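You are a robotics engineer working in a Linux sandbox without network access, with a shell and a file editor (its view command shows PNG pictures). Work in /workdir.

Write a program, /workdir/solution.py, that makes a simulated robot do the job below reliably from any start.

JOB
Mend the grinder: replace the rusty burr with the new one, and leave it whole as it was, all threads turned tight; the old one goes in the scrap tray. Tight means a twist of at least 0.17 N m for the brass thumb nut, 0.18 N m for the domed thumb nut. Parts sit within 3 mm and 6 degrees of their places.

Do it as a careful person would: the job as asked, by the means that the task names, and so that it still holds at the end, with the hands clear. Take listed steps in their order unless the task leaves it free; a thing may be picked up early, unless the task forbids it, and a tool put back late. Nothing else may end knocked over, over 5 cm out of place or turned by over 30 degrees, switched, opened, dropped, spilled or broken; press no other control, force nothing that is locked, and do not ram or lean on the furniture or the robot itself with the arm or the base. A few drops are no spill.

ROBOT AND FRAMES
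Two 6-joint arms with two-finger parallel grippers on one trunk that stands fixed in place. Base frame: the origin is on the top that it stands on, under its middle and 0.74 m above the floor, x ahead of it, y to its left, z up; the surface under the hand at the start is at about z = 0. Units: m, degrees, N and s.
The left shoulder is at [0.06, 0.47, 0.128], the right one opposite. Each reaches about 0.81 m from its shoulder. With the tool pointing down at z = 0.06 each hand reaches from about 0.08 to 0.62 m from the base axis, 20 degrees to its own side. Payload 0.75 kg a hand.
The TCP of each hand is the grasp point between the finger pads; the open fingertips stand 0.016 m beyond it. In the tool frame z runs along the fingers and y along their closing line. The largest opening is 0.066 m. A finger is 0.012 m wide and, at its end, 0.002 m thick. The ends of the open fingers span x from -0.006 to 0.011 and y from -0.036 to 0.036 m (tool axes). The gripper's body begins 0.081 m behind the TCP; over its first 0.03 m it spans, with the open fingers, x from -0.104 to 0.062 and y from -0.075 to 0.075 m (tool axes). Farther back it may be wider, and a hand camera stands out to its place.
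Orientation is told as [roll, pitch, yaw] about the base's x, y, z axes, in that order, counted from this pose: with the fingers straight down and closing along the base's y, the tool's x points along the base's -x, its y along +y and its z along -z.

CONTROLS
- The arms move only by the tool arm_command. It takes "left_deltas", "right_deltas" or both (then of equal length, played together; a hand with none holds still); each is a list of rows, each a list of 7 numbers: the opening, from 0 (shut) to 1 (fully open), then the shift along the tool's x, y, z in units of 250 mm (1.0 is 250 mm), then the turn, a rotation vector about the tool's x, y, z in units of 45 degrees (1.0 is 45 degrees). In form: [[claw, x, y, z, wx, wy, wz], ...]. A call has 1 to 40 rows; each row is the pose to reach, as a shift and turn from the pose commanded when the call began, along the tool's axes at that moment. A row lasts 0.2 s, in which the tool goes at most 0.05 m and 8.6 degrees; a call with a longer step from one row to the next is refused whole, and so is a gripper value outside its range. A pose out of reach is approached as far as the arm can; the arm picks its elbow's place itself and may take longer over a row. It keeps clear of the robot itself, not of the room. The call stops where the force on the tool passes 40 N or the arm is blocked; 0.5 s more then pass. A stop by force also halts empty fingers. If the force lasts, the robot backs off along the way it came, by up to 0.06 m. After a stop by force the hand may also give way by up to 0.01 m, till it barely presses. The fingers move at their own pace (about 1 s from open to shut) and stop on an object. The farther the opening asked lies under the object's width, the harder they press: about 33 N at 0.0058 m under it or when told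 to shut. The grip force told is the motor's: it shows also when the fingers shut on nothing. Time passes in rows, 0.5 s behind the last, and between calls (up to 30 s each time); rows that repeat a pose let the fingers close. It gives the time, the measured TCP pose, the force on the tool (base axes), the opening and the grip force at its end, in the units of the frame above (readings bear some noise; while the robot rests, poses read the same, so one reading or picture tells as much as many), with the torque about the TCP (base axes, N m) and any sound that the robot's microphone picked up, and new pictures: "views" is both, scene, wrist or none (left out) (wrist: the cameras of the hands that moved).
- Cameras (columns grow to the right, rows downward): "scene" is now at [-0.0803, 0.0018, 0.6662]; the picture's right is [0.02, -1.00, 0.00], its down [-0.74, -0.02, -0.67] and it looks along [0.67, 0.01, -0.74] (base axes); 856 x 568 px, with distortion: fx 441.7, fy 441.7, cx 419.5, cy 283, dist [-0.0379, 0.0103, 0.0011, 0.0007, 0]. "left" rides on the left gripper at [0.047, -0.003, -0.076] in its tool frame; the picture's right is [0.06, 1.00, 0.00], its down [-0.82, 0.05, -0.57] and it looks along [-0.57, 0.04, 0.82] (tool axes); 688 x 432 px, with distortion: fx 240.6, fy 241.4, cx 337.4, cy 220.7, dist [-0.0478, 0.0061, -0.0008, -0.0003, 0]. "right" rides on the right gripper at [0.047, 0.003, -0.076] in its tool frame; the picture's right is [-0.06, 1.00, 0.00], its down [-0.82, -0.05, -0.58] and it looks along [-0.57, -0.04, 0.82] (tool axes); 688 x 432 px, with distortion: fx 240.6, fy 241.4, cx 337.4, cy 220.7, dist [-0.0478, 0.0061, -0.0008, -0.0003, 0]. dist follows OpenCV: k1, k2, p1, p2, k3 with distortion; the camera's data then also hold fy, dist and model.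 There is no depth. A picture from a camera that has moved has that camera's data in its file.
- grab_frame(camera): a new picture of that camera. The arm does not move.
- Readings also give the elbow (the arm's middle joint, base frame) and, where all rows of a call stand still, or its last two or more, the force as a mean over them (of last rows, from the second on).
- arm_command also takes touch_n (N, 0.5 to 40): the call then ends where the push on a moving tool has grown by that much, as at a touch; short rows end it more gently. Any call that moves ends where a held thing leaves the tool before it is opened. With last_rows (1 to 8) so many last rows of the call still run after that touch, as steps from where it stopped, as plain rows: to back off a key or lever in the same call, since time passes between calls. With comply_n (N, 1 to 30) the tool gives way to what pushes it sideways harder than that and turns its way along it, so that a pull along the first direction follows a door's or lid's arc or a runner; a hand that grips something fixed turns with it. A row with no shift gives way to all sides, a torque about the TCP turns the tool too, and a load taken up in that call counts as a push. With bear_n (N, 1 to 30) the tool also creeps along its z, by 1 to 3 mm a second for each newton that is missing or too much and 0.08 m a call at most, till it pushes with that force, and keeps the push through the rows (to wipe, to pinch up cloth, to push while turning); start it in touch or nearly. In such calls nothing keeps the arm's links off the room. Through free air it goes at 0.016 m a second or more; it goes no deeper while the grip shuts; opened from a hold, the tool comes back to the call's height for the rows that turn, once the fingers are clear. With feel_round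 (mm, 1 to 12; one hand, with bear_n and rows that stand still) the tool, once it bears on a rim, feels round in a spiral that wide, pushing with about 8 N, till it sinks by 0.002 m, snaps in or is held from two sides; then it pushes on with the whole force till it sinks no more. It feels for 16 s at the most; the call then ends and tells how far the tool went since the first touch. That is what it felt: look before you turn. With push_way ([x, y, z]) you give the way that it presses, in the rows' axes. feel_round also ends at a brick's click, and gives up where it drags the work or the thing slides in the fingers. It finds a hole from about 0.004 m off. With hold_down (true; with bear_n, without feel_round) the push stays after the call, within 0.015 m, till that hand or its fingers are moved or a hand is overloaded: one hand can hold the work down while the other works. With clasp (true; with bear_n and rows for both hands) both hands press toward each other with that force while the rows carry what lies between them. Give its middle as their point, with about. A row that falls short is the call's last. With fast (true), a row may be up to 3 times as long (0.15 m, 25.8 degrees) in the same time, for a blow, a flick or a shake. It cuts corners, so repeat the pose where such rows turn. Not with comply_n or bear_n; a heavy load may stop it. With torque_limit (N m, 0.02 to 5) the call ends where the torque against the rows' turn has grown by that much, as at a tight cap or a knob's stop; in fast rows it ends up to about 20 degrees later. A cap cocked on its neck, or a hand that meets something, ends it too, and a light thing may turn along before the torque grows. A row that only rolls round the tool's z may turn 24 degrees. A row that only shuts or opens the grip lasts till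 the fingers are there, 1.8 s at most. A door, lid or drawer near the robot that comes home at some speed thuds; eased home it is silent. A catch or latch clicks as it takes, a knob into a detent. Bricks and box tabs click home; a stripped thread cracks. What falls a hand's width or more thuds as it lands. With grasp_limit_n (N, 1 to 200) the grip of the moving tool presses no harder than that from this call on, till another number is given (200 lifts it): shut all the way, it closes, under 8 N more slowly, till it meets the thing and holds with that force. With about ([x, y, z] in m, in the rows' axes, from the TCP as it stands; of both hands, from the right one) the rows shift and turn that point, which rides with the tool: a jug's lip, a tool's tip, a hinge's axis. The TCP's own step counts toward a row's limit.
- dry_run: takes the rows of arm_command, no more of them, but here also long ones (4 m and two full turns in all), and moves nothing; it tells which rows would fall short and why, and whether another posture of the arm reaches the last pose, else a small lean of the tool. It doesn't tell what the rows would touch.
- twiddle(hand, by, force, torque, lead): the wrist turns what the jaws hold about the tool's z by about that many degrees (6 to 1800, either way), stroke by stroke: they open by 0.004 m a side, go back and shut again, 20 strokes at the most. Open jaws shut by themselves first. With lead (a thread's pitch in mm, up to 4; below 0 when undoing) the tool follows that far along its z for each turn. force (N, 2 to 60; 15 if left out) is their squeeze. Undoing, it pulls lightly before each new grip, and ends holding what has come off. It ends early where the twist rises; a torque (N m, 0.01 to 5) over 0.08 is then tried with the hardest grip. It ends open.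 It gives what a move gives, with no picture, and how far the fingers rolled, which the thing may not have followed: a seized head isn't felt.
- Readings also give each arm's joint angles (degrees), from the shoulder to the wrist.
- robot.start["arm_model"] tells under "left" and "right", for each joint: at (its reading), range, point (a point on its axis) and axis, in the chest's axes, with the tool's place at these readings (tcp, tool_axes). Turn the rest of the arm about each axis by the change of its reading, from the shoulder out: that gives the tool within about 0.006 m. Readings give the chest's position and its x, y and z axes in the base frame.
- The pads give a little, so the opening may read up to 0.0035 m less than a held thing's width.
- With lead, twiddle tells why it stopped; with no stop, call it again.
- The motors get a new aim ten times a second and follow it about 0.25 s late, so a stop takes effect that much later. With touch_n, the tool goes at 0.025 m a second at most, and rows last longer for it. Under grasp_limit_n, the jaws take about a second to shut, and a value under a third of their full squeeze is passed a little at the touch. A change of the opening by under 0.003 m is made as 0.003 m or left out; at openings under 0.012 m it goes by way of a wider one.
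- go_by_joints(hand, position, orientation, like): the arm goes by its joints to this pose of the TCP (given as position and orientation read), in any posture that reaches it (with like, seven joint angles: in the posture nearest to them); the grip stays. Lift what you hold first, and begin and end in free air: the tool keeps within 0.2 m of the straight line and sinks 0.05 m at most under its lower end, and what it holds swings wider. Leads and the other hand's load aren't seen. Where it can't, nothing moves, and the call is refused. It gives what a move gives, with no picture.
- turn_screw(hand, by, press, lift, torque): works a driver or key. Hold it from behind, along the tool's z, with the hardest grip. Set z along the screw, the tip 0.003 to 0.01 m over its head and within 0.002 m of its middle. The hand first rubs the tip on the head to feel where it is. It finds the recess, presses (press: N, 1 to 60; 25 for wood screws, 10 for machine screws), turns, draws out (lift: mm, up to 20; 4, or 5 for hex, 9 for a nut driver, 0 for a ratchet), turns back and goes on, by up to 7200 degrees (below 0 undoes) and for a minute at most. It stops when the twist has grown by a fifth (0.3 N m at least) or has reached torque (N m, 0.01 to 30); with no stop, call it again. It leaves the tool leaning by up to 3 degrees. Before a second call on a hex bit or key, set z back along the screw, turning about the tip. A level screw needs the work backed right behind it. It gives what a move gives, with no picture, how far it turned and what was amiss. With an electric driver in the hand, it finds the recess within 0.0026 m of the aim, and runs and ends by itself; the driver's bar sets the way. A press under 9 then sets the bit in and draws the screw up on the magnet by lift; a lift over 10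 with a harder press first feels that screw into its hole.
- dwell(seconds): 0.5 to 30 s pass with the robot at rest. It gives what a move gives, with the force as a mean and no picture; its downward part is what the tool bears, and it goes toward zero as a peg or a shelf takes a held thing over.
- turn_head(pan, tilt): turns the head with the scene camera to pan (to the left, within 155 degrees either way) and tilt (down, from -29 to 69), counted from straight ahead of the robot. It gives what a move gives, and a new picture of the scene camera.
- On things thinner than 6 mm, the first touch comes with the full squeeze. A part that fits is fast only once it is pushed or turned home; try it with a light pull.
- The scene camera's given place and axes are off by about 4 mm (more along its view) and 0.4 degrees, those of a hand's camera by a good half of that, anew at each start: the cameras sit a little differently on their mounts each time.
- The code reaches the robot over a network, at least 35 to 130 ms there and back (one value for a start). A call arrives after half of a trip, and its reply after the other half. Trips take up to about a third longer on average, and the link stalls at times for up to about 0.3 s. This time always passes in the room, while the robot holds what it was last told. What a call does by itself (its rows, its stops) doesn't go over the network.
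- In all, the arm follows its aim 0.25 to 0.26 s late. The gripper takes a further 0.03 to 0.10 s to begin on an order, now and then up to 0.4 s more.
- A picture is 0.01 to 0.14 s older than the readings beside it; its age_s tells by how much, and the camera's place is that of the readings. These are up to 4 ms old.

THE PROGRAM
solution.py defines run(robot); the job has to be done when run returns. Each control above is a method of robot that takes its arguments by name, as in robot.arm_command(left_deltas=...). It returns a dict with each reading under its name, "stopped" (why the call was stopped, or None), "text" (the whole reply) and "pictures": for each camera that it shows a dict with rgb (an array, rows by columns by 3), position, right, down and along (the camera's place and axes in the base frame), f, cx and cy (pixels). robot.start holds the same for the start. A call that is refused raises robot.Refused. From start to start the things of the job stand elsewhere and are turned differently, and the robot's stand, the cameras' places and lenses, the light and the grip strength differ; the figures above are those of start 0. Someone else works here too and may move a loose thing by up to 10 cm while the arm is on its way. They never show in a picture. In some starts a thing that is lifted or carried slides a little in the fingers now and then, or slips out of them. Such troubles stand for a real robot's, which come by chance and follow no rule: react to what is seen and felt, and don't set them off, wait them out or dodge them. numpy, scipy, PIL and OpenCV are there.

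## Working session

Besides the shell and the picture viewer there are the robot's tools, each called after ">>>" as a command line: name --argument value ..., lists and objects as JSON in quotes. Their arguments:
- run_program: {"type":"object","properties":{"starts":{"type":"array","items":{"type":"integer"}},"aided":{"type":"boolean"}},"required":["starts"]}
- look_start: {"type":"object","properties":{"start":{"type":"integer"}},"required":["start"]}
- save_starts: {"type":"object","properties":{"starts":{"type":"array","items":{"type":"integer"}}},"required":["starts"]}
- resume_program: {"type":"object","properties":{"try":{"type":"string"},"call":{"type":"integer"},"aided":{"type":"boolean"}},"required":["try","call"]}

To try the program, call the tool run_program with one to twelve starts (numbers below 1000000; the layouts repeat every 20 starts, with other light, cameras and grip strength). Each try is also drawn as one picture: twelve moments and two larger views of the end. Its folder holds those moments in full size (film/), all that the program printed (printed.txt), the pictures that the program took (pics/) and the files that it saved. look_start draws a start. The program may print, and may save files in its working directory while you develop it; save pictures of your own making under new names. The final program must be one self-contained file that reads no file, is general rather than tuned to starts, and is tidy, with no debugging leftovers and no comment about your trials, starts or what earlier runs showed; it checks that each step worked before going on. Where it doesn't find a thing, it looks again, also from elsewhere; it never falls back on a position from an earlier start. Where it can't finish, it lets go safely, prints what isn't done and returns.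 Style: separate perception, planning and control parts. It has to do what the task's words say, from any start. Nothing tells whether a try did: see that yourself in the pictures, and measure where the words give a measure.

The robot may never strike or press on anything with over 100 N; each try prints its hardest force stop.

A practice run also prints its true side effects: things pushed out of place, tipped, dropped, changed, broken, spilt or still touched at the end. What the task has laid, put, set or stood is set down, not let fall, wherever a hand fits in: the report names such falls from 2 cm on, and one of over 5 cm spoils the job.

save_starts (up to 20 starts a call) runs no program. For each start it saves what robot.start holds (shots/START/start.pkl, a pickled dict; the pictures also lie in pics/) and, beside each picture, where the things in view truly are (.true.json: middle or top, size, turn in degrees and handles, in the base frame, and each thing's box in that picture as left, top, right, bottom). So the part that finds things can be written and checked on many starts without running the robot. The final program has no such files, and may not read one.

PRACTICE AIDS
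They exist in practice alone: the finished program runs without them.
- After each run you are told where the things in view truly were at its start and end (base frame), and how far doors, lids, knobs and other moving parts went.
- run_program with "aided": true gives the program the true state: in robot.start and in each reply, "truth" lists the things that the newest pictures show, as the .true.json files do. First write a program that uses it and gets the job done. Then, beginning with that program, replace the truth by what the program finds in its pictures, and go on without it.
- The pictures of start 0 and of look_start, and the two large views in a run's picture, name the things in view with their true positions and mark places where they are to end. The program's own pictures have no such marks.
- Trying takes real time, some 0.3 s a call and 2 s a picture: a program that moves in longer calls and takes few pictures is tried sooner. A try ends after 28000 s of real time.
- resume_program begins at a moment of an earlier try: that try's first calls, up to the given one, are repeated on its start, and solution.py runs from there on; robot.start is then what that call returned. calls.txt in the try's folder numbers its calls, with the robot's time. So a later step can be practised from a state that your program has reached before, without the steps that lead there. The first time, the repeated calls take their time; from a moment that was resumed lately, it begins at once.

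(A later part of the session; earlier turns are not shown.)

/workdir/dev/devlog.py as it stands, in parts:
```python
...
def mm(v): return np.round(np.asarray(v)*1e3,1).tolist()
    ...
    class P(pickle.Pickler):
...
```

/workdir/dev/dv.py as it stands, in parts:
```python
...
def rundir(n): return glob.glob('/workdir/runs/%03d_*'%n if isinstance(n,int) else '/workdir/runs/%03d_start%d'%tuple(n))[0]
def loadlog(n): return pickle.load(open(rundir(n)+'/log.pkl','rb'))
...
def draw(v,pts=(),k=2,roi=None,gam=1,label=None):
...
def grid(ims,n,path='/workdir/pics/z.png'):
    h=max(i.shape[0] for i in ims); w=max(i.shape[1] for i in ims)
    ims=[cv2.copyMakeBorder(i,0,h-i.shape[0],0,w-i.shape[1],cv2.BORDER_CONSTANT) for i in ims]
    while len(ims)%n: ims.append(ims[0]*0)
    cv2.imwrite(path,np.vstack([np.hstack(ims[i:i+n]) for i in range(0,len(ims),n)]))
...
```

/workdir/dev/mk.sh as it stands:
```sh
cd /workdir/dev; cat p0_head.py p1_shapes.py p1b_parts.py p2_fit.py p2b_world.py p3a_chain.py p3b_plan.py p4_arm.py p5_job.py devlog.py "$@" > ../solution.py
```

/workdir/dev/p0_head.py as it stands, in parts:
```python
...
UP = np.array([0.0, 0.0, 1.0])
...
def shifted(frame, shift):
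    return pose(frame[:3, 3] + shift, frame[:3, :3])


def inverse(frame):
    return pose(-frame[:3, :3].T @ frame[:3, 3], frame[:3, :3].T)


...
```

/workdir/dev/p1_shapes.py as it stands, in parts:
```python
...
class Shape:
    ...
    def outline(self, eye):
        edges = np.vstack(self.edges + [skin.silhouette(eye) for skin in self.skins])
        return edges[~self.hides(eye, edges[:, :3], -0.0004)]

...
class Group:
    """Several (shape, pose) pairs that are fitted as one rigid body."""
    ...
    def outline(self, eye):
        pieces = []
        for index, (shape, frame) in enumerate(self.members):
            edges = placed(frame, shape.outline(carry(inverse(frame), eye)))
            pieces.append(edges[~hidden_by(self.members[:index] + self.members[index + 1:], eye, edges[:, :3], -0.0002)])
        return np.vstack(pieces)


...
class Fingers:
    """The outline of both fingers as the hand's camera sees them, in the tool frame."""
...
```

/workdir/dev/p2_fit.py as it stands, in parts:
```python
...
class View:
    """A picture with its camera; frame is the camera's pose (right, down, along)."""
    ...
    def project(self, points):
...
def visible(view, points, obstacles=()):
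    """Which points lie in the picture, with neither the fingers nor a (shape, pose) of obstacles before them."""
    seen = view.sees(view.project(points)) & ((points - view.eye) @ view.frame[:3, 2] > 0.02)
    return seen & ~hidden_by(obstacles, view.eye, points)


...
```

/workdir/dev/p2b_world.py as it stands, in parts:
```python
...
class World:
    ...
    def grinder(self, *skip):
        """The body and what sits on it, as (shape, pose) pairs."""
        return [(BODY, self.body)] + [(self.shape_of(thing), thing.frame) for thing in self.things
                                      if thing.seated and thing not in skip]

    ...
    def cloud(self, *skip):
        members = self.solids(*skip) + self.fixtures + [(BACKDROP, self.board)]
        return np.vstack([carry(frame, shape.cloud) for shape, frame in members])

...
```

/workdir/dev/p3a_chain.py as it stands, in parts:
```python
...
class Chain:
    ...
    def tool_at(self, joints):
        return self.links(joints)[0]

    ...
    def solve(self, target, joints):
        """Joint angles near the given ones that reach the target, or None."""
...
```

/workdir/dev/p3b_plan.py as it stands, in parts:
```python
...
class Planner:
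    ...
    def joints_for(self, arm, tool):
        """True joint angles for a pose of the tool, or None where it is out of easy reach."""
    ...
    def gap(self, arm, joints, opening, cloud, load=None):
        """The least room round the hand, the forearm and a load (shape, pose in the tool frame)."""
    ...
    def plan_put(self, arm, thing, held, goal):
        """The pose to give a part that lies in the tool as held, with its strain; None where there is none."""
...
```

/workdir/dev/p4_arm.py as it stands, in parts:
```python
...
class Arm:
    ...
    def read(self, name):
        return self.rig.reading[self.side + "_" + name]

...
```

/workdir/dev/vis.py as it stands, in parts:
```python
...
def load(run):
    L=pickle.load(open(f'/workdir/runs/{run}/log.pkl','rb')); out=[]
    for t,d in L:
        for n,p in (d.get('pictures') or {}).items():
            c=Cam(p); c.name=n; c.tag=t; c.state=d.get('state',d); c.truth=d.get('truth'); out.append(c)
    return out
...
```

```bash
cd /workdir; cut -c1-210 runs/014_start17/trace.txt | head -150
```

```text
3    guesses new burr [('0.99', [270.0, 107.0, 11.0], 0), ('0.58', [267.0, -484.0, -1.0], 0), ('0.55', [256.0, -471.0, -1.0], 0), ('0.45', [487.0, -232.0, -1.0], 0)] TRUE d=[-3, 7, -2] tilt 0 yaw 38.0
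4    travel right miss [0.6, 1.6, -4.4] q [65.0, 27.0, 45.0, -1.0, 109.0, -86.0] p [265.6, -44.0, 260.7] F [-2.7, -7.2, -4.7] Tz -0.01 w 66.0/0
6     fix [2.1, -6.8, 5.6] [-0.3, 3.7, -4.7] 0.70 228
7    travel right miss [-0.6, -0.6, -2.2] q [1.0, -30.0, 108.0, -2.0, 100.0, -5.0] p [259.5, -470.6, 287.8] F [3.7, -0.3, 1.9] Tz 0.03 w 66.0/0
8    travel left miss [1.3, 0.8, -5.2] q [65.0, 17.0, 65.0, 6.0, 86.0, -25.0] p [248.3, 25.3, 247.6] F [-2.2, 6.1, -3.7] Tz 0.02 w 66.0/0
10     fix [-3.3, 6.9, 3.0] [-0.1, 1.5, -2.6] 0.77 243
10 BRING domed nut aside t 32.4
10   TAKE domed nut right lean 0 t 32.4
11    travel left miss [2.6, 1.4, -3.1] q [-1.0, -27.0, 105.0, -1.0, 102.0, 1.0] p [262.3, 471.4, 286.9] F [3.0, -0.1, 2.7] Tz 0.02 w 66.0/0
13    travel right miss [1.5, -0.3, -6.1] q [69.0, 23.0, 65.0, -4.0, 91.0, -93.0] p [244.5, -35.1, 197.4] F [-2.3, -6.6, -2.7] Tz -0.02 w 36.9/0
14     fix [-1.5, -0.9, -0.9] [-0.3, -0.1, 0.3] 0.82 173
14     sight domed nut True 0.85/68 [0.9, -0.5, 2.3]  TRUE d=[-1, 5, 2] tilt 0 yaw -90.0
15       move miss [1.2, 0.9, -4.9] p [245.1, -34.3, 202.8] F [0.4, 1.2, -3.0] Tz -0.02 w 36.9/0
16     fix [-0.3, 0.1, -0.0] [0.0, 0.1, -0.0] 0.80 172
16     sight domed nut True 0.93/74 [1.0, -0.6, 2.7]  TRUE d=[-1, 5, 3] tilt 0 yaw -90.0
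17       move miss [0.2, 0.1, -0.3] p [244.2, -35.3, 185.9] F [2.6, 6.5, 1.6] Tz 0.0 w 36.9/0
18     fix [-0.1, -0.2, -0.5] [-0.1, -0.1, 0.0] 0.81 159
18     sight domed nut True 0.90/72 [0.9, -0.5, 1.9]  TRUE d=[-1, 5, 2] tilt 0 yaw -90.0
20       roll 1 179.8508557002349 p [243.0, -35.7, 182.9] F [2.1, 6.2, -0.1] Tz 0.0 w 36.9/0 yaw -23
21     fix [-1.1, 0.6, -0.1] [-0.0, 0.0, 0.1] 0.73 158
21     sight domed nut True 0.72/58 [-0.4, 0.2, 1.3]  TRUE d=[-2, 5, 1] tilt 0 yaw -90.0
24       roll 12 -180.0 p [243.1, -34.8, 180.8] F [-1.1, -3.9, -1.3] Tz -0.01 w 36.9/0 yaw -23
25     fix [0.0, 0.0, 0.2] [-0.0, -0.0, 0.1] 0.71 159
25     sight domed nut True 0.85/68 [-0.7, 0.3, 2.6]  TRUE d=[-3, 6, 2] tilt 0 yaw -92.0
28       roll 12 -180.0 p [241.4, -34.1, 185.5] F [1.9, 4.8, 0.3] Tz 0.01 w 36.9/0 yaw -23
29     fix [-0.0, -0.0, 0.0] [-0.0, 0.0, 0.0] 0.74 165
29     sight domed nut True 0.78/62 [-0.9, 0.4, 4.0]  TRUE d=[-3, 6, 2] tilt 0 yaw -95.0
30       roll 12 -180.0 p [240.9, -35.0, 188.0] F [0.8, 2.7, 0.5] Tz 0.04 w 36.9/0 yaw -22
31     fix [0.3, 0.0, 0.2] [0.0, -0.0, -0.0] 0.74 166
31     sight domed nut True 0.89/71 [-1.0, 0.4, 5.1]  TRUE d=[-3, 6, 2] tilt 0 yaw -107.0
34       roll 12 -180.0 p [241.7, -34.9, 185.2] F [1.1, 2.3, 0.9] Tz 0.02 w 37.2/0 yaw -23
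35     fix [-0.1, -0.2, -0.2] [-0.0, 0.0, -0.0] 0.76 168
35     sight domed nut True 0.82/66 [-0.9, 0.4, 5.8]  TRUE d=[-3, 6, 2] tilt 0 yaw -115.0
37       roll 12 -180.0 p [243.3, -33.0, 187.7] F [0.0, 0.9, 1.5] Tz 0.0 w 36.7/0 yaw -23
38     fix [-0.2, 0.2, 0.1] [-0.0, 0.0, 0.0] 0.73 163
38     sight domed nut True 0.86/64 [-0.9, 0.5, 7.0]  TRUE d=[-3, 6, 2] tilt 0 yaw -118.0
41       roll 12 -180.0 p [243.5, -33.6, 191.5] F [1.7, 3.3, 0.3] Tz 0.02 w 37.2/0 yaw -23
42     fix [-0.0, 0.0, -0.1] [-0.0, 0.0, -0.1] 0.73 168
42     sight domed nut True 0.91/69 [-0.9, 0.5, 8.0]  TRUE d=[-3, 6, 2] tilt 0 yaw -120.0
44       roll 6 -180.0 p [240.4, -34.2, 190.2] F [-2.0, -4.3, -1.7] Tz 0.01 w 37.2/0 yaw -23
45     fix [0.1, -0.1, 0.2] [0.0, -0.0, -0.0] 0.73 159
45     sight domed nut True 0.86/69 [-1.2, 0.5, 7.9]  TRUE d=[-3, 6, 2] tilt 0 yaw 58.0
48       roll 3 -180.0 p [243.6, -35.0, 191.0] F [1.0, 1.9, -0.4] Tz -0.02 w 25.7/33 yaw 157
51     pull True p [241.9, -33.8, 196.0] F [-0.6, -3.8, -3.3] Tz -0.01 w 25.7/34
52       move miss [-1.2, 0.8, -3.1] p [240.7, -33.0, 198.6] F [-2.3, -5.3, -2.8] Tz 0.03 w 25.7/33
53       move miss [-1.8, 0.5, 1.0] p [240.1, -33.3, 202.7] F [-1.8, -5.4, -3.2] Tz 0.02 w 25.7/33
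54     load 0.98/48 0.96/47 0.96/47 0.38/19 H [-1.4, -0.2, 19.8] rel [-4.2, 2.3, 19.9] [-0.6, 0.5, -179.2] TRUE d=[-2, 5, 1] tilt 1 yaw -121.0
56    travel right miss [-0.3, 0.8, 1.3] q [63.0, -6.0, 133.0, -3.0, 50.0, 66.0] p [193.3, -228.8, 57.0] F [0.5, 0.1, 1.3] Tz 0.0 w 25.7/33
57     load 0.78/38 0.78/38 0.32/16 0.37/19 H [-1.5, -0.2, 20.0] rel [-50.3, -193.9, -126.0] [0.3, -0.1, 15.2] TRUE d=[-1, 8, 3] tilt 0 yaw 75.0
58       move miss [0.1, 1.0, -0.4] p [193.5, -228.5, 50.6] F [-0.6, 0.3, 0.9] Tz -0.02 w 25.7/33
59       move miss [-0.3, 0.5, 1.2] p [193.1, -229.0, 45.7] F [-0.7, 0.4, 1.1] Tz 0.05 w 25.7/33
60       move miss [-0.4, -0.6, -0.3] p [193.0, -230.1, 42.9] F [0.6, -0.4, 2.2] Tz -0.06 w 25.7/33
61       move miss [0.9, 0.2, -0.5] p [194.3, -229.3, 39.9] F [0.2, 0.1, 2.4] Tz -0.01 w 25.7/32
62       move miss [1.1, -0.5, -0.6] p [194.5, -230.0, 36.8] F [0.0, -0.1, 1.8] Tz -0.05 w 25.7/33
63       move miss [-0.0, -0.2, -0.3] p [193.4, -229.7, 34.7] F [-0.1, 0.4, 5.0] Tz -0.01 w 25.7/33
64       move miss [0.1, -0.2, 2.1] p [193.5, -229.7, 34.6] F [-4.5, -6.9, 13.1] Tz 0.06 w 25.7/33
64    lowered 2.6 p [193.5, -229.7, 34.6] F [-4.5, -6.9, 13.1] Tz 0.06 w 25.7/33
67       move miss [-0.4, -0.6, -2.0] p [193.3, -230.0, 67.7] F [0.0, -0.1, -3.1] Tz 0.03 w 36.7/0
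68     sight domed nut True 0.78/62 [194.8, -230.9, 14.1]  TRUE d=[-1, 8, 2] tilt 0 yaw 76.0
68 BRING crank aside t 160.5
68   TAKE crank right lean 0 t 160.5
71    travel right miss [1.9, -0.5, 1.2] q [69.0, 23.0, 63.0, -3.0, 92.0, -27.0] p [244.9, -35.2, 207.7] F [-1.1, -4.6, -1.5] Tz -0.01 w 28.6/0
72     fix [0.4, -0.4, 0.1] [-0.1, -0.0, -0.0] 0.80 157
72     sight crank True 0.52/43 [-0.5, -0.3, -0.4] [3.0, -0.0, 2.0] TRUE d=[-2, 6, 3] tilt 10 yaw -89.0
76       move miss [-0.4, 0.1, 0.1] p [242.1, -34.9, 194.2] F [2.5, 7.2, 2.1] Tz -0.01 w 28.6/0
77     fix [0.4, -0.2, -0.1] [-0.1, -0.0, -0.0] 0.78 138
77     sight crank True 0.54/44 [-0.4, -0.0, -0.6] [4.0, -0.0, 2.0] TRUE d=[-2, 6, 3] tilt 10 yaw -89.0
78       move miss [-0.4, 0.3, 0.6] p [242.2, -34.4, 172.5] F [0.9, 2.6, 0.2] Tz 0.02 w 28.6/0
79     fix [-0.8, -0.0, -0.6] [-0.1, 0.1, 0.1] 0.78 123
79     sight crank True 0.54/42 [-0.2, -0.1, 0.0] [2.0, -0.0, 2.0] TRUE d=[-2, 6, 4] tilt 10 yaw -89.0
82       move miss [-0.7, 0.3, -1.5] p [241.9, -34.5, 199.4] F [-1.7, -4.0, -3.6] Tz -0.01 w 17.7/33
83       move miss [-0.9, 0.0, 4.2] p [241.6, -34.8, 211.0] F [-2.6, -6.0, -3.5] Tz 0.06 w 17.7/33
84     load 0.45/29 0.30/19 0.31/20 0.33/22 H [-0.5, -1.1, 19.0] rel [-0.3, 0.6, 41.1] [2.7, 0.1, 2.0] TRUE d=[-1, 7, 4] tilt 10 yaw -89.0
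86    travel right miss [0.1, -0.4, 1.1] q [53.0, -9.0, 137.0, -5.0, 51.0, -42.0] p [224.0, -275.1, 56.1] F [2.3, 3.6, -1.5] Tz -0.01 w 17.7/33
87     load 0.54/34 0.48/30 0.48/30 0.41/27 H [-0.3, -0.2, 18.4] rel [-21.4, -240.4, -113.3] [2.0, -0.6, 0.4] TRUE d=[1, 8, 7] tilt 8 yaw -90.0
88       move miss [-0.0, 1.3, -0.3] p [224.8, -272.9, 49.7] F [-2.1, -1.9, -0.3] Tz -0.01 w 17.7/32
89       move miss [-0.2, 0.1, 0.6] p [224.6, -274.0, 44.3] F [-0.4, 1.3, 1.3] Tz -0.03 w 17.7/34
90       move miss [0.1, 0.2, -0.1] p [224.9, -273.9, 41.7] F [-0.3, 0.2, 3.3] Tz 0.0 w 17.7/33
91       move miss [0.2, 0.2, 0.8] p [225.0, -274.0, 40.0] F [0.9, 1.5, 3.7] Tz -0.07 w 17.7/33
92       move miss [0.3, 0.2, 0.4] p [225.1, -274.0, 38.0] F [-1.1, 0.8, 4.2] Tz -0.05 w 17.7/33
93       move miss [0.8, 0.4, 0.5] p [225.6, -273.8, 36.0] F [0.1, 0.4, 4.7] Tz -0.09 w 17.7/33
94       move miss [-0.5, -0.5, 0.8] p [224.3, -274.7, 33.7] F [0.4, 1.2, 4.4] Tz -0.04 w 17.7/32
95       move miss [-0.3, -0.5, 2.3] p [224.5, -274.7, 32.7] F [-1.0, -0.3, 17.7] Tz -0.08 w 17.7/33
95    lowered 2.3 p [224.5, -274.7, 32.7] F [-1.0, -0.3, 17.7] Tz -0.08 w 17.7/33
98       move miss [-1.6, -1.7, -1.4] p [222.9, -276.9, 66.1] F [0.0, 0.3, -3.2] Tz 0.03 w 28.6/0
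99     sight crank True 0.96/86 [223.7, -275.3, 14.5] [0.0, 0.0, 1.0] TRUE d=[-1, 8, 2] tilt 0 yaw -89.0
99 BRING front brass nut aside t 195.4
99   TAKE front brass nut right lean 0 t 195.4
103    travel right miss [1.4, 0.7, -3.8] q [77.0, 31.0, 63.0, -3.0, 84.0, 77.0] p [186.8, 22.3, 138.7] F [1.7, 6.8, 0.1] Tz -0.04 w 34.6/0
104     fix [-0.6, -0.1, 1.5] [0.4, 0.3, -0.1] 0.82 158
104     sight front brass nut True 0.88/63 [-0.6, 0.4, 1.7]  TRUE d=[-3, 5, 2] tilt 0 yaw -90.0
105       move miss [-0.3, -0.4, -2.9] p [184.4, 21.6, 142.3] F [-0.1, 0.9, -2.8] Tz 0.02 w 34.6/0
106     fix [-0.5, -0.0, 0.3] [0.1, -0.0, 0.0] 0.81 158
106     sight front brass nut True 0.85/61 [-0.9, 0.3, 2.4]  TRUE d=[-4, 5, 2] tilt 0 yaw -90.0
107       move miss [0.2, 0.9, 4.7] p [184.6, 22.8, 128.6] F [0.6, 1.8, 0.9] Tz -0.01 w 34.6/0
108     fix [-0.5, 0.1, -0.1] [-0.0, -0.0, 0.1] 0.83 154
108     sight front brass nut True 0.86/62 [-0.8, 0.4, 1.8]  TRUE d=[-3, 5, 2] tilt 0 yaw -90.0
110       roll 1 74.821281701332 p [184.9, 20.6, 118.1] F [-0.5, -2.5, 0.5] Tz 0.05 w 34.6/0 yaw -79
111     fix [0.4, 0.7, 0.4] [0.2, -0.1, -0.3] 0.82 117
111     sight front brass nut True 0.86/62 [-0.1, 1.3, 1.9]  TRUE d=[-3, 6, 2] tilt 0 yaw -90.0
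113       roll 18 -75.0 p [183.8, 24.3, 123.0] F [-1.1, -3.4, -0.6] Tz 0.06 w 34.1/0 yaw -79
114     fix [-0.0, -0.0, -0.1] [0.1, -0.2, 0.1] 0.87 122
114     sight front brass nut True 0.93/67 [-0.2, 1.4, 2.5]  TRUE d=[-3, 6, 1] tilt 0 yaw 127.0
118       roll 18 -75.0 p [184.3, 22.7, 121.3] F [2.3, 8.3, 0.6] Tz -0.01 w 34.6/0 yaw -79
119     fix [-0.1, -0.4, -0.4] [-0.0, -0.1, 0.0] 0.89 128
119     sight front brass nut True 0.85/61 [-0.3, 1.3, 2.7]  TRUE d=[-3, 6, 2] tilt 0 yaw -10.0
122       roll 18 -75.0 p [184.1, 22.9, 120.4] F [-0.7, -0.7, 1.7] Tz -0.02 w 34.6/0 yaw -79
123     fix [0.1, 0.1, 0.1] [0.1, -0.1, 0.1] 0.90 129
123     sight front brass nut True 0.85/61 [-0.3, 1.3, 3.3]  TRUE d=[-3, 6, 1] tilt 0 yaw -155.0
127       roll 18 -75.0 p [186.8, 23.5, 126.1] F [0.4, 0.9, -2.3] Tz 0.03 w 34.8/0 yaw -79
128     fix [-0.2, -0.1, 0.0] [-0.0, 0.0, -0.0] 0.85 130
128     sight front brass nut True 0.87/59 [-0.2, 1.3, 3.8]  TRUE d=[-3, 6, 2] tilt 0 yaw 56.0
133       roll 18 -75.0 p [183.7, 22.1, 122.7] F [1.3, 4.4, -0.1] Tz -0.02 w 34.3/0 yaw -79
134     fix [-0.0, -0.0, -0.2] [-0.0, -0.0, 0.0] 0.89 128
134     sight front brass nut True 0.82/58 [-0.3, 1.4, 4.6]  TRUE d=[-3, 6, 2] tilt 0 yaw -87.0
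137       roll 18 -75.0 p [184.1, 21.1, 121.3] F [-0.8, -2.3, -0.3] Tz 0.0 w 34.3/0 yaw -79
138     fix [0.1, -0.0, -0.0] [0.0, -0.0, -0.0] 0.92 132
138     sight front brass nut True 0.85/61 [-0.4, 1.4, 5.1]  TRUE d=[-3, 6, 1] tilt 0 yaw 129.0
142       roll 18 -75.0 p [185.0, 23.8, 127.8] F [-0.8, -1.9, -2.5] Tz 0.03 w 34.6/0 yaw -79
143     fix [-0.1, 0.1, -0.1] [0.0, -0.0, 0.0] 0.86 132
143     sight front brass nut True 0.88/63 [-0.4, 1.3, 5.8]  TRUE d=[-3, 6, 2] tilt 0 yaw -13.0
146       roll 18 -75.0 p [184.9, 24.8, 128.1] F [0.5, 0.6, 0.8] Tz 0.03 w 34.3/0 yaw -79
147     fix [-0.0, 0.1, 0.3] [-0.0, 0.0, 0.0] 0.88 133
147     sight front brass nut True 0.85/61 [-0.3, 1.3, 6.4]  TRUE d=[-3, 6, 1] tilt 0 yaw -154.0
149       roll 18 -75.0 p [185.1, 19.6, 121.9] F [0.2, -1.2, -0.9] Tz 0.02 w 34.6/0 yaw -80
150     fix [0.7, 0.7, -0.1] [0.0, 0.0, -0.3] 0.90 133
150     sight front brass nut True 0.90/60 [-0.4, 1.2, 6.9]  TRUE d=[-2, 7, 2] tilt 0 yaw 64.0
155       roll 12 -75.0 p [184.3, 24.6, 129.7] F [0.2, 2.4, 0.1] Tz 0.0 w 34.3/0 yaw -79
156     fix [0.1, -0.1, 0.1] [0.0, 0.0, -0.0] 0.86 131
156     sight front brass nut True 0.90/65 [-0.4, 1.3, 7.4]  TRUE d=[-2, 7, 1] tilt 0 yaw -153.0
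161       roll 6 -75.0 p [186.9, 22.6, 126.4] F [1.3, 2.9, 1.5] Tz 0.0 w 34.8/0 yaw -79
162       roll 3 -75.0 p [186.1, 22.1, 126.4] F [-0.6, -0.5, 6.6] Tz -0.02 w 23.1/33 yaw -5
167     pull True p [186.1, 21.5, 130.8] F [-0.4, 1.5, -2.5] Tz -0.01 w 23.1/33
168       move miss [-0.2, -0.9, -2.4] p [185.9, 20.7, 139.1] F [1.1, 0.9, -3.2] Tz -0.01 w 23.1/33
169     load 0.93/38 0.93/39 0.35/15 0.26/12 H [1.2, 0.1, 17.1] rel [-0.7, -1.0, 21.0] [0.0, 1.1, 75.8] TRUE d=[-3, 6, 2] tilt 1 yaw -4.0
169 Traceback (most recent call last):
  File "solution.py", line 1713, in guarded
    try: f(); print('DONE')
         ~^^
  File "solution.py", line 1717, in <lambda>
    guarded(lambda:mend(Worker(robot)))
                   ~~~~^^^^^^^^^^^^^^^
  File "solution.py", line 1641, in mend
    worker.bring(thing, goal)
    ~~~~~~~~~~~~^^^^^^^^^^^^^
  File "solution.py", line 1672, in g
    r=f(*a,**k)
  File "solution.py", line 1620, in bring
    self.set_down(plan[0], stage)
    ~~~~~~~~~~~~~^^^^^^^^^^^^^^^^
```

```bash
cd /workdir; cut -c1-170 runs/014_start6/trace.txt | grep -v " fix " | head -75
```

```text
3    guesses new burr [('0.84', [298.0, 169.0, 12.0], 0), ('0.73', [532.0, 78.0, -0.0], 0), ('0.53', [381.0, -152.0, 13.0], 0), ('0.49', [316.0, -488.0, 0.0], 0)] TRUE d=
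5    travel right miss [-0.3, 1.0, -3.1] q [62.0, 25.0, 49.0, -0.0, 107.0, 1.0] p [281.2, -62.7, 262.1] F [-2.8, -7.3, -3.4] Tz 0.03 w 65.9/0
9    travel right miss [-0.8, -0.7, -3.1] q [0.0, -27.0, 103.0, -4.0, 103.0, -3.0] p [259.6, -470.6, 286.9] F [3.2, 0.4, 2.2] Tz 0.01 w 65.9/0
10    travel left miss [0.1, 0.4, -4.9] q [67.0, 20.0, 60.0, -2.0, 87.0, 6.0] p [266.4, 12.3, 248.0] F [-2.9, 6.3, -2.4] Tz 0.0 w 65.9/0
12 BRING domed nut aside t 29.6
12   TAKE domed nut right lean 0 t 29.6
13    travel left miss [0.0, 1.2, -3.4] q [-2.0, -29.0, 106.0, 1.0, 103.0, -4.0] p [260.1, 471.3, 286.6] F [2.6, -0.5, 1.0] Tz 0.01 w 65.9/0
15    travel right miss [2.0, -0.5, -4.3] q [63.0, 30.0, 52.0, -5.0, 98.0, -91.0] p [294.6, -42.5, 199.2] F [-2.7, -5.6, -3.1] Tz -0.03 w 37.0/0
16     sight domed nut True 0.94/75 [0.5, -0.5, 1.5]  TRUE d=[-2, -2, 2] tilt 0 yaw -90.0
17       move miss [1.5, 1.2, -8.0] p [294.6, -41.2, 199.0] F [2.3, 5.9, -0.1] Tz -0.04 w 37.0/0
18     sight domed nut True 0.91/73 [0.5, -0.5, 1.7]  TRUE d=[-2, -2, 2] tilt 0 yaw -90.0
19       move miss [-0.5, 0.2, 1.9] p [292.6, -42.2, 187.0] F [4.0, 8.3, 1.9] Tz -0.02 w 37.0/0
20     sight domed nut True 0.89/71 [0.5, -0.4, 1.5]  TRUE d=[-2, -2, 1] tilt 0 yaw -90.0
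23    >> right hand out of reach, approached as far as the arm can: row 4 (row 4: joint 6 at its end (1 is at the shoulder); short by 0.001 m and 6.0 degrees)
23       roll 1 -179.90035628324176 p [292.9, -42.5, 185.1] F [0.3, 0.1, 0.5] Tz -0.03 w 37.0/0 yaw -125
24     sight domed nut True 0.94/75 [0.4, 0.4, 1.4]  TRUE d=[-2, -2, 1] tilt 0 yaw -90.0
25    >> right hand out of reach, approached as far as the arm can: row 1 (row 1: joint 6 at its end (1 is at the shoulder); short by 0.003 m and 5.0 degrees)
26    >> right hand out of reach, approached as far as the arm can: row 1 (row 1: joint 6 at its end (1 is at the shoulder); short by 0.006 m and 5.0 degrees)
27    >> right hand out of reach, approached as far as the arm can: row 1 (row 1: joint 6 at its end (1 is at the shoulder); short by 0.003 m and 5.0 degrees)
28    >> right hand out of reach, approached as far as the arm can: row 1 (row 1: joint 6 at its end (1 is at the shoulder); short by 0.003 m and 5.0 degrees)
29    >> right hand out of reach, approached as far as the arm can: row 2 (row 2: joint 6 at its end (1 is at the shoulder); short by 0.001 m and 22.0 degrees)
29       roll 12 -180.0 p [292.6, -41.8, 181.1] F [2.5, 2.1, -0.7] Tz -0.01 w 26.2/33 yaw -125
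30     sight domed nut True 0.96/44 [0.5, 0.5, 1.5]  TRUE d=[-2, -2, 2] tilt 0 yaw -90.0
31    >> right hand out of reach, approached as far as the arm can: row 1 (row 1: joint 6 at its end (1 is at the shoulder); short by 0.003 m and 5.0 degrees)
32    >> right hand out of reach, approached as far as the arm can: row 1 (row 1: joint 6 at its end (1 is at the shoulder); short by 0.004 m and 5.0 degrees)
33    >> right hand out of reach, approached as far as the arm can: row 1 (row 1: joint 6 at its end (1 is at the shoulder); short by 0.003 m and 5.0 degrees)
34    >> right hand out of reach, approached as far as the arm can: row 1 (row 1: joint 6 at its end (1 is at the shoulder); short by 0.004 m and 5.0 degrees)
35    >> right hand out of reach, approached as far as the arm can: row 2 (row 2: joint 6 at its end (1 is at the shoulder); short by 0.001 m and 22.0 degrees)
35       roll 12 -180.0 p [292.1, -43.1, 179.9] F [6.2, 7.8, 2.2] Tz -0.03 w 26.4/33 yaw -125
36     sight domed nut True 0.98/45 [0.5, 0.5, 1.7]  TRUE d=[-2, -2, 2] tilt 0 yaw -90.0
37    >> right hand out of reach, approached as far as the arm can: row 1 (row 1: joint 6 at its end (1 is at the shoulder); short by 0.004 m and 5.0 degrees)
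38    >> right hand out of reach, approached as far as the arm can: row 1 (row 1: joint 6 at its end (1 is at the shoulder); short by 0.003 m and 5.0 degrees)
39    >> right hand out of reach, approached as far as the arm can: row 1 (row 1: joint 6 at its end (1 is at the shoulder); short by 0.004 m and 5.0 degrees)
40    >> right hand out of reach, approached as far as the arm can: row 1 (row 1: joint 6 at its end (1 is at the shoulder); short by 0.004 m and 5.0 degrees)
41    >> right hand out of reach, approached as far as the arm can: row 2 (row 2: joint 6 at its end (1 is at the shoulder); short by 0.001 m and 22.0 degrees)
41       roll 12 -180.0 p [291.2, -43.7, 180.1] F [7.0, 5.1, 0.0] Tz -0.03 w 26.4/34 yaw -124
42     sight domed nut True 0.96/44 [0.5, 0.5, 1.6]  TRUE d=[-2, -1, 2] tilt 0 yaw -90.0
43    >> right hand out of reach, approached as far as the arm can: row 1 (row 1: joint 6 at its end (1 is at the shoulder); short by 0.008 m and 5.0 degrees)
44    >> right hand out of reach, approached as far as the arm can: row 1 (row 1: joint 6 at its end (1 is at the shoulder); short by 0.008 m and 5.0 degrees)
45    >> right hand out of reach, approached as far as the arm can: row 1 (row 1: joint 6 at its end (1 is at the shoulder); short by 0.003 m and 5.0 degrees)
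46    >> right hand out of reach, approached as far as the arm can: row 1 (row 1: joint 6 at its end (1 is at the shoulder); short by 0.004 m and 5.0 degrees)
47    >> right hand out of reach, approached as far as the arm can: row 2 (row 2: joint 6 at its end (1 is at the shoulder); short by 0.001 m and 22.0 degrees)
47       roll 12 -180.0 p [289.5, -45.2, 180.8] F [7.6, 3.8, 0.1] Tz -0.02 w 26.8/33 yaw -123
48     sight domed nut True 0.94/45 [0.4, 0.4, 1.7]  TRUE d=[-2, -2, 2] tilt 0 yaw -90.0
49    >> right hand out of reach, approached as far as the arm can: row 1 (row 1: joint 6 at its end (1 is at the shoulder); short by 0.003 m and 5.0 degrees)
50    >> right hand out of reach, approached as far as the arm can: row 1 (row 1: joint 6 at its end (1 is at the shoulder); short by 0.003 m and 5.0 degrees)
51    >> right hand out of reach, approached as far as the arm can: row 1 (row 1: joint 6 at its end (1 is at the shoulder); short by 0.004 m and 5.0 degrees)
52    >> right hand out of reach, approached as far as the arm can: row 1 (row 1: joint 6 at its end (1 is at the shoulder); short by 0.004 m and 5.0 degrees)
53    >> right hand out of reach, approached as far as the arm can: row 2 (row 2: joint 6 at its end (1 is at the shoulder); short by 0.001 m and 22.0 degrees)
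53       roll 12 -180.0 p [289.0, -46.7, 180.8] F [8.1, 3.1, -0.9] Tz -0.04 w 26.8/33 yaw -123
54     sight domed nut True 0.92/47 [0.3, 0.3, 1.4]  TRUE d=[-2, -2, 1] tilt 0 yaw -90.0
55    >> right hand out of reach, approached as far as the arm can: row 1 (row 1: joint 6 at its end (1 is at the shoulder); short by 0.006 m and 5.0 degrees)
56    >> right hand out of reach, approached as far as the arm can: row 1 (row 1: joint 6 at its end (1 is at the shoulder); short by 0.003 m and 5.0 degrees)
57    >> right hand out of reach, approached as far as the arm can: row 1 (row 1: joint 6 at its end (1 is at the shoulder); short by 0.003 m and 5.0 degrees)
58    >> right hand out of reach, approached as far as the arm can: row 1 (row 1: joint 6 at its end (1 is at the shoulder); short by 0.004 m and 5.0 degrees)
59    >> right hand out of reach, approached as far as the arm can: row 2 (row 2: joint 6 at its end (1 is at the shoulder); short by 0.001 m and 22.0 degrees)
59       roll 12 -180.0 p [287.3, -48.2, 181.5] F [11.5, 4.8, 1.3] Tz -0.1 w 26.6/33 yaw -123
60     sight domed nut True 0.88/46 [0.2, 0.3, 1.6]  TRUE d=[-2, -2, 2] tilt 0 yaw -90.0
61    >> right hand out of reach, approached as far as the arm can: row 1 (row 1: joint 6 at its end (1 is at the shoulder); short by 0.003 m and 5.0 degrees)
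62    >> right hand out of reach, approached as far as the arm can: row 1 (row 1: joint 6 at its end (1 is at the shoulder); short by 0.003 m and 5.0 degrees)
63    >> right hand out of reach, approached as far as the arm can: row 1 (row 1: joint 6 at its end (1 is at the shoulder); short by 0.004 m and 5.0 degrees)
64    >> right hand out of reach, approached as far as the arm can: row 1 (row 1: joint 6 at its end (1 is at the shoulder); short by 0.004 m and 5.0 degrees)
65    >> right hand out of reach, approached as far as the arm can: row 2 (row 2: joint 6 at its end (1 is at the shoulder); short by 0.001 m and 22.0 degrees)
65       roll 6 -180.0 p [286.2, -49.6, 181.7] F [12.4, 3.2, -0.1] Tz -0.11 w 26.4/33 yaw -122
66     sight domed nut True 0.80/44 [0.1, 0.2, 1.5]  TRUE d=[-2, -2, 2] tilt 0 yaw -90.0
67    >> right hand out of reach, approached as far as the arm can: row 1 (row 1: joint 6 at its end (1 is at the shoulder); short by 0.003 m and 5.0 degrees)
68    >> right hand out of reach, approached as far as the arm can: row 1 (row 1: joint 6 at its end (1 is at the shoulder); short by 0.003 m and 5.0 degrees)
69    >> right hand out of reach, approached as far as the arm can: row 1 (row 1: joint 6 at its end (1 is at the shoulder); short by 0.003 m and 5.0 degrees)
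70    >> right hand out of reach, approached as far as the arm can: row 1 (row 1: joint 6 at its end (1 is at the shoulder); short by 0.003 m and 5.0 degrees)
71    >> right hand out of reach, approached as far as the arm can: row 2 (row 2: joint 6 at its end (1 is at the shoulder); short by 0.001 m and 22.0 degrees)
71       roll 3 -180.0 p [284.3, -53.6, 181.2] F [10.9, -1.3, 2.1] Tz -0.05 w 23.9/33 yaw -122
75     pull False p [283.0, -56.0, 182.0] F [15.0, 2.8, -2.3] Tz -0.04 w 21.9/33
76       roll 3 180.0 p [243.6, -36.7, 185.2] F [0.5, 3.5, 0.1] Tz 0.02 w 36.9/0 yaw 64
77     sight domed nut False 0.00/0 [0.1, 0.2, 2.0]  TRUE d=[-1, -2, 2] tilt 0 yaw -90.0
78     sight domed nut False 0.00/0 [0.1, 0.2, 2.0]  TRUE d=[-1, -2, 2] tilt 0 yaw -90.0
```

```bash
cd /workdir/dev; cat >> dv.py <<'E'
def state(run,call):
    import io; key,b=pickle.load(open(rundir(run)+'/state.pkl','rb'))[call]
    class U(pickle.Unpickler):
        def persistent_load(s,k): return globals()[k]
    return U(io.BytesIO(b)).load()
def grabs(run):
    out=[]
    for a,b,d,n in loadlog(run):
        if a=='grab':
            pic=dict(d['cam']); f=glob.glob(rundir(run)+'/pics/%03d_%s.*g'%(n,b)); pic['rgb']=cv2.imread(f[0])[...,::-1]; v=View(pic); v.i=n; v.cam=b; v.d=d; v.given=v.frame
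            v.frame=d['mount']; cov=np.zeros(v.covered.shape,np.uint8)
            for hull in Fingers(d['width']).hulls: cv2.fillConvexPoly(cov,cv2.convexHull(v.project(hull).astype(np.int32)),1)
            v.covered=cv2.dilate(cov,np.ones((7,7),np.uint8))>0
            v.frame=d['fits'][-1][0] if 'fits' in d else d['tool']@d['mount']; out.append(v)
    return out
E
ls /workdir/runs/014_start17/pics | head -8; cat > t7.py <<'E'
from dv import *
w=state((14,17),99); W=w.world; P=w.planner; a=w.arms[1]; th=W.nuts[0]
v=grabs((14,17))[-1]; T=v.d['tool']; a.joints=P.joints_for(a,T)-a.offsets; held=inverse(T)@v.d['fits'][0][2]; th.frame=None; th.seated=False
st,F=P.plan_put(a,th,held,'aside'); print(F[:3,3]); tool=shifted(F,.024*UP)@inverse(held); e=P.joints_for(a,tool); j=a.joints+a.offsets; cloud=W.cloud()
print(j,e)
for q in (j,e): print(P.gap(a,q,.023,cloud,(th.kind.shape,held)),P.gap(a,q,.023,cloud))
for dz in (.01,.02,.04,.06,.08,.1,.12):
    q=a.chain.solve(shifted(T,dz*UP),j); q2=a.chain.solve(shifted(tool,dz*UP),e); print(dz,None if q is None else (q.round(),P.gap(a,q,.023,cloud,(th.kind.shape,held))),P.gap(a,q2,.023,cloud,(th.kind.shape,held)))
E
python t7.py
```

```text
000_left.json
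000_left.png
000_right.json
000_right.png
000_scene.json
000_scene.png
003_scene.json
003_scene.pngTraceback (most recent call last):
  File "/workdir/dev/t7.py", line 3, in <module>
    v=grabs((14,17))[-1]; T=v.d['tool']; a.joints=P.joints_for(a,T)-a.offsets; held=inverse(T)@v.d['fits'][0][2]; th.frame=None; th.seated=False
      ~~~~~^^^^^^^^^
  File "/workdir/dev/dv.py", line 48, in grabs
    pic=dict(d['cam']); f=glob.glob(rundir(run)+'/pics/%03d_%s.*g'%(n,b)); pic['rgb']=cv2.imread(f[0])[...,::-1]; v=View(pic); v.i=n; v.cam=b; v.d=d; v.given=v.frame
                                                                                                 ~^^^
IndexError: list index out of range
```

```bash
cd /workdir; ls runs/014_start17/pics | tr '\n' ' '; echo; head -20 runs/014_start17/calls.txt; ls runs/014_start17
```

```text
000_left.json 000_left.png 000_right.json 000_right.png 000_scene.json 000_scene.png 003_scene.json 003_scene.png 006_right.json 006_right.png 007_right.json 007_right.png 011_left.json 011_left.png 012_left.json 012_left.png 019_right.json 019_right.png 021_right.json 021_right.png 023_right.json 023_right.png 027_right.json 027_right.png 032_right.json 032_right.png 037_right.json 037_right.png 040_right.json 040_right.png 045_right.json 045_right.png 049_right.json 049_right.png 054_right.json 054_right.png 057_right.json 057_right.png 068_right.json 068_right.png 072_right.json 072_right.png 084_right.json 084_right.png 089_right.json 089_right.png 094_right.json 094_right.png 097_right.json 097_right.png 102_right.json 102_right.png 106_right.json 106_right.png 119_right.json 119_right.png 125_right.json 125_right.png 127_right.json 127_right.png 129_right.json 129_right.png 132_right.json 132_right.png 136_right.json 136_right.png 142_right.json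 142_right.png 146_right.json 146_right.png 152_right.json 152_right.png 159_right.json 159_right.png 164_right.json 164_right.png 169_right.json 169_right.png 174_right.json 174_right.png 177_right.json 177_right.png 184_right.json 184_right.png 197_right.json 197_right.png 
1 1.4 s arm_command
2 4.2 s arm_command
3 5.5 s turn_head
4 19.0 s arm_command
5 19.1 s grab_frame
6 19.4 s grab_frame
7 27.5 s arm_command
8 32.4 s arm_command
9 32.5 s grab_frame
10 32.7 s grab_frame
11 41.6 s arm_command
12 43.0 s arm_command
13 49.8 s arm_command
14 49.9 s grab_frame
15 51.5 s arm_command
16 51.6 s grab_frame
17 52.9 s arm_command
18 53.0 s grab_frame
19 53.9 s arm_command
20 56.2 s arm_command
calls.txt
film
film.png
log.pkl
pics
printed.txt
solution.py
state.pkl
trace.txt
```

```bash
cd /workdir/dev; python - <<'E'
s=open('dv.py').read()
s=s.replace("""    out=[]
    for a,b,d,n in loadlog(run):
        if a=='grab':
            pic=dict(d['cam']); f=glob.glob(rundir(run)+'/pics/%03d_%s.*g'%(n,b)); pic['rgb']=cv2.imread(f[0])[...,::-1];""","""    out=[]; files=sorted([f for f in glob.glob(rundir(run)+'/pics/*.png') if 'scene' not in f and '/000_' not in f],key=lambda f:int(os.path.basename(f).split('_')[0])); L=[l for l in loadlog(run) if l[0]=='grab']
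    if len(files)!=len(L): print('pics',len(files),'grabs',len(L))
    for (a,b,d,n),f in zip(L,files[-len(L):]):
        if calls is None or n in calls:
            pic=dict(d['cam']); pic['rgb']=cv2.imread(f)[...,::-1];""").replace("def grabs(run):","def grabs(run,calls=None):")
open('dv.py','w').write(s)
E
python t7.py
```

```text
[ 0.18  -0.185  0.012]
[75.6099 32.101  60.1152 -0.0221 88.6978 79.5975] [ 67.309    0.7701 124.7411  -0.2742  53.8273  -3.3784]
0.010093647986650467 0.010093647986650467
0.009645424783229828 0.009645424783229828
0.01 (array([76., 32., 58., -0., 91., 80.]), np.float64(0.013639995828270912)) 0.009526118636131287
0.02 (array([76., 32., 56., -0., 92., 80.]), np.float64(0.017217418178915977)) 0.00947534292936325
0.04 (array([76., 32., 52., -0., 97., 80.]), np.float64(0.023180387914180756)) 0.02655208483338356
0.06 (array([ 76.,  33.,  47.,  -0., 101.,  80.]), np.float64(0.030003949368691857)) 0.03000406035311079
0.08 (array([ 76.,  35.,  40.,  -0., 106.,  80.]), np.float64(0.030198966147614997)) 0.030000145812488388
0.1 (array([ 76.,  38.,  31.,  -0., 112.,  80.]), np.float64(0.030086227936743676)) 0.030022003928555474
0.12 None 0.03012794679651873
```

```bash
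cd /workdir/dev; cat >> t7.py <<'E'
print(a.chain.limits, a.offsets)
q=a.chain.solve(shifted(T,.07*UP),j); q2=a.chain.solve(shifted(tool,(T[2,3]+.07-tool[2,3])*UP),e)
for A,B in((j,q),(q,q2),(q2,e)):
    for s in np.linspace(0,1,9):
        x=A+s*(B-A); print(mm(a.chain.tool_at(x)[:3,3]),x.round(),'%.4f %.4f'%(P.gap(a,x,.023,cloud,(th.kind.shape,held)),P.gap(a,x,.023,cloud)))
E
python t7.py | tail -34
```

```text
0.12 None 0.03012794679651873
[[-175.  175.]
 [-104.   70.]
 [   2.  178.]
 [-175.  175.]
 [-105.  126.]
 [-175.  175.]] [-1.5922  1.0427 -2.4673  3.1776  3.9171  3.7926]
[185.9, 20.7, 139.1] [76. 32. 60. -0. 89. 80.] 0.0101 0.0101
[186.2, 21.7, 147.9] [76. 32. 58. -0. 91. 80.] 0.0135 0.0135
[186.4, 22.5, 156.7] [76. 33. 56. -0. 92. 80.] 0.0163 0.0163
[186.5, 22.9, 165.6] [76. 33. 54. -0. 94. 80.] 0.0192 0.0192
[186.6, 23.1, 174.4] [76. 33. 52. -0. 96. 80.] 0.0222 0.0222
[186.5, 22.9, 183.1] [76. 33. 50. -0. 98. 80.] 0.0251 0.0251
[186.4, 22.5, 191.8] [ 76.  33.  48.  -0. 100.  80.] 0.0300 0.0300
[186.2, 21.7, 200.5] [ 76.  34.  46.  -0. 102.  80.] 0.0300 0.0300
[185.9, 20.7, 209.1] [ 76.  34.  44.  -0. 103.  80.] 0.0300 0.0300
[185.9, 20.7, 209.1] [ 76.  34.  44.  -0. 103.  80.] 0.0300 0.0300
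[190.0, 0.5, 217.6] [ 75.  28.  51.  -0. 101.  69.] 0.0301 0.0301
[192.7, -21.8, 223.8] [74. 23. 59. -0. 99. 59.] 0.0301 0.0301
[194.1, -45.8, 227.8] [72. 18. 66. -0. 96. 48.] 0.0300 0.0300
[194.1, -71.5, 229.3] [71. 12. 74. -0. 94. 38.] 0.0300 0.0300
[192.7, -98.4, 228.2] [70.  7. 82. -0. 92. 28.] 0.0302 0.0302
[189.9, -126.3, 224.5] [69.  1. 89. -0. 89. 17.] 0.0301 0.0301
[185.7, -155.0, 218.2] [68. -4. 97. -0. 87.  7.] 0.0301 0.0301
[180.3, -184.0, 209.1] [ 67. -10. 104.  -0.  85.  -4.] 0.0345 0.0345
[180.3, -184.0, 209.1] [ 67. -10. 104.  -0.  85.  -4.] 0.0345 0.0345
[182.1, -179.8, 188.8] [ 67.  -8. 107.  -0.  81.  -4.] 0.0330 0.0330
[183.4, -176.9, 168.6] [ 67.  -7. 109.  -0.  77.  -3.] 0.0300 0.0300
[184.1, -175.1, 148.5] [ 67.  -6. 112.  -0.  73.  -3.] 0.0300 0.0300
[184.3, -174.6, 128.7] [ 67.  -4. 115.  -0.  69.  -3.] 0.0300 0.0300
[184.0, -175.3, 109.1] [ 67.  -3. 117.  -0.  65.  -3.] 0.0300 0.0300
[183.3, -177.1, 90.0] [ 67.  -2. 120.  -0.  62.  -3.] 0.0233 0.0233
[182.0, -180.0, 71.3] [ 67.  -1. 122.  -0.  58.  -3.] 0.0058 0.0058
[180.3, -184.0, 53.2] [ 67.   1. 125.  -0.  54.  -3.] 0.0096 0.0096
```

```bash
cd /workdir/dev; cat > t8.py <<'E'
from dv import *
import json
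T=json.load(open('/workdir/shots/17/pics/000_scene.true.json'))['things']
for t in T: print(t['name'],t['centre'],t.get('size'))
w=state((14,17),10); W=w.world
ims=[]
for v in grabs((14,17),[18,108]):
    mem=W.grinder() if v.i<50 else W.grinder(W.dome,W.crank)
    o=Group(mem).outline(v.eye); o=o[visible(v,o[:,:3])]
    ims.append(draw(v,[o],k=2,gam=.6))
grid(ims,1)
E
python t8.py
```

```text
grounds drawer [0.222, -0.04, 0.045] [0.088, 0.131, 0.04]
burr [0.273, 0.1, 0.03] [0.041, 0.041, 0.035]
iron hopper [0.245, -0.04, 0.124] [0.138, 0.138, 0.054]
crank [0.245, -0.083, 0.169] [0.105, 0.025, 0.036]
brass thumb nut [0.188, 0.017, 0.109] [0.024, 0.024, 0.016]
brass thumb nut [0.302, -0.097, 0.109] [0.024, 0.024, 0.016]
domed thumb nut [0.245, -0.04, 0.173] [0.028, 0.028, 0.02]
rusty burr [0.245, -0.04, 0.115] [0.041, 0.041, 0.035]Traceback (most recent call last):
  File "/workdir/dev/t8.py", line 4, in <module>
    for t in T: print(t['name'],t['centre'],t.get('size'))
                                ~^^^^^^^^^^
KeyError: 'centre'
```

View /workdir/pics/z.png

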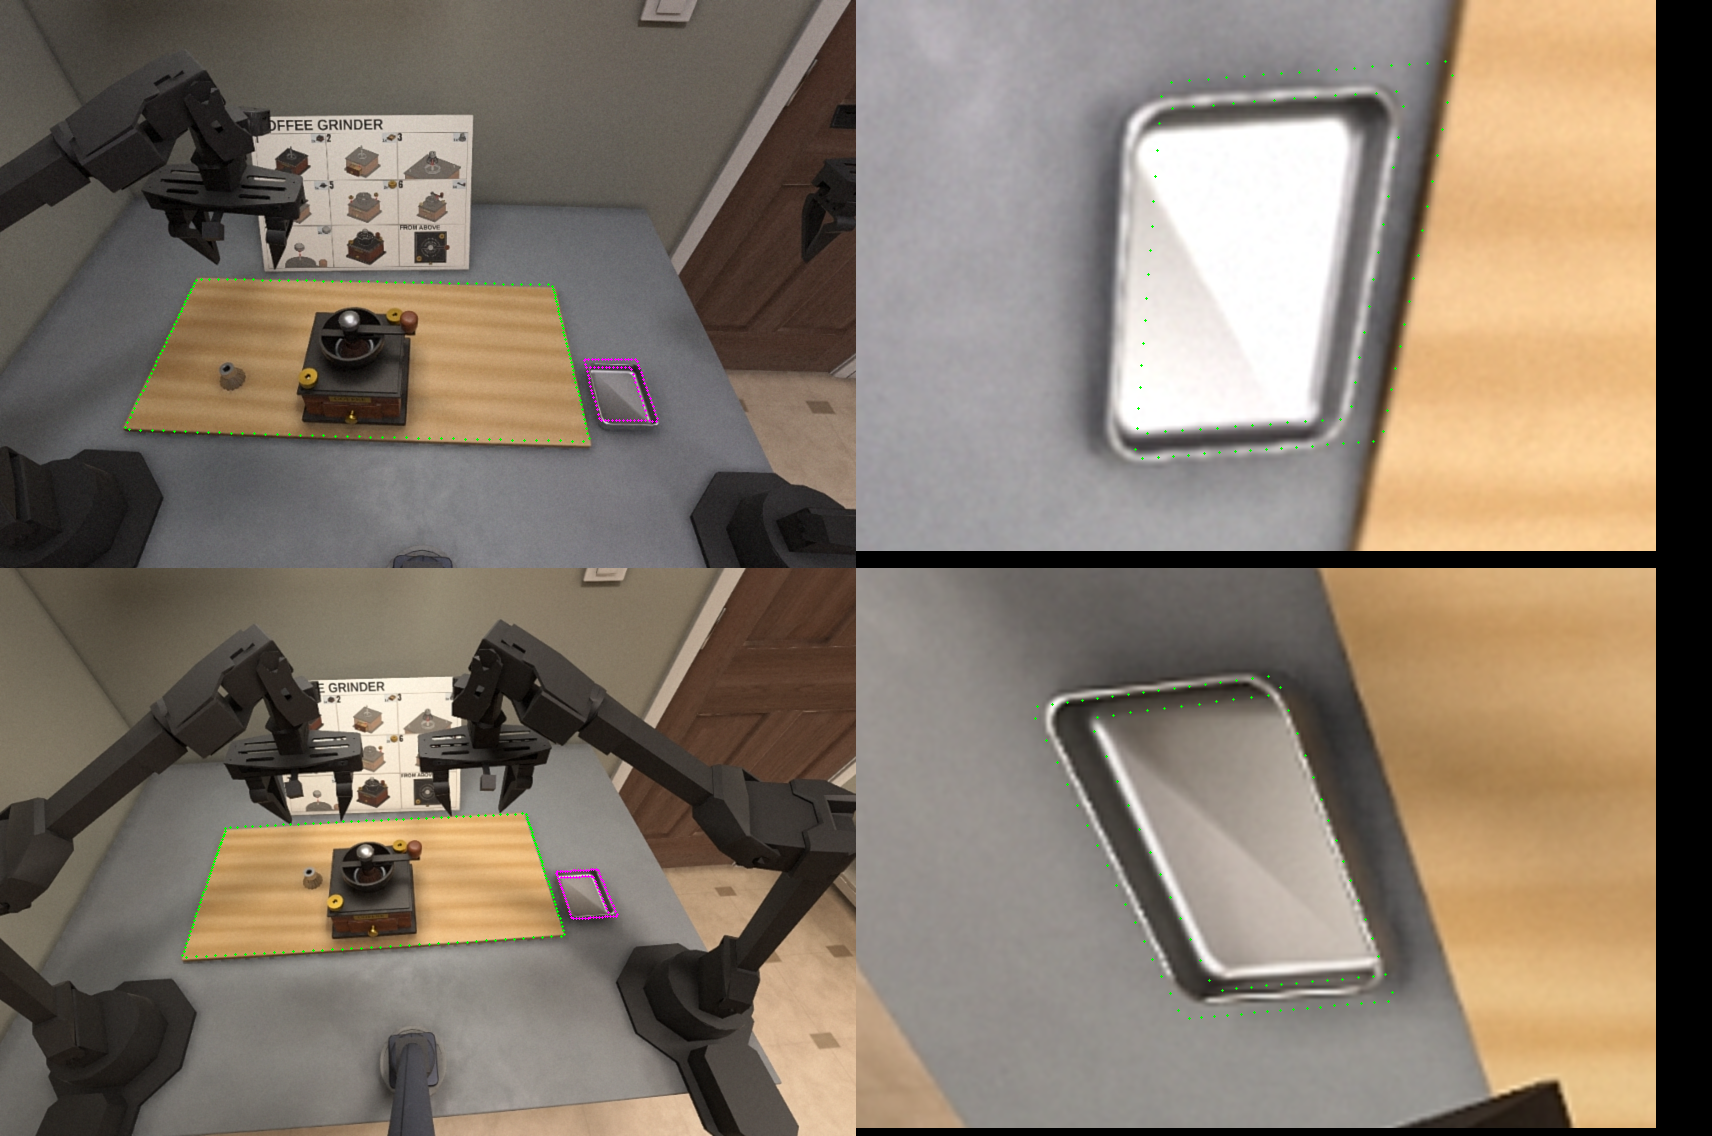

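```bash
cd /workdir/dev; sed -i "s/^for t in T: print.*//" t8.py; sed -i "s/k=2,gam=.6/k=2,gam=.6,roi=(100,60,600,432)/" t8.py; python t8.py && echo ok
```

```text
ok
```

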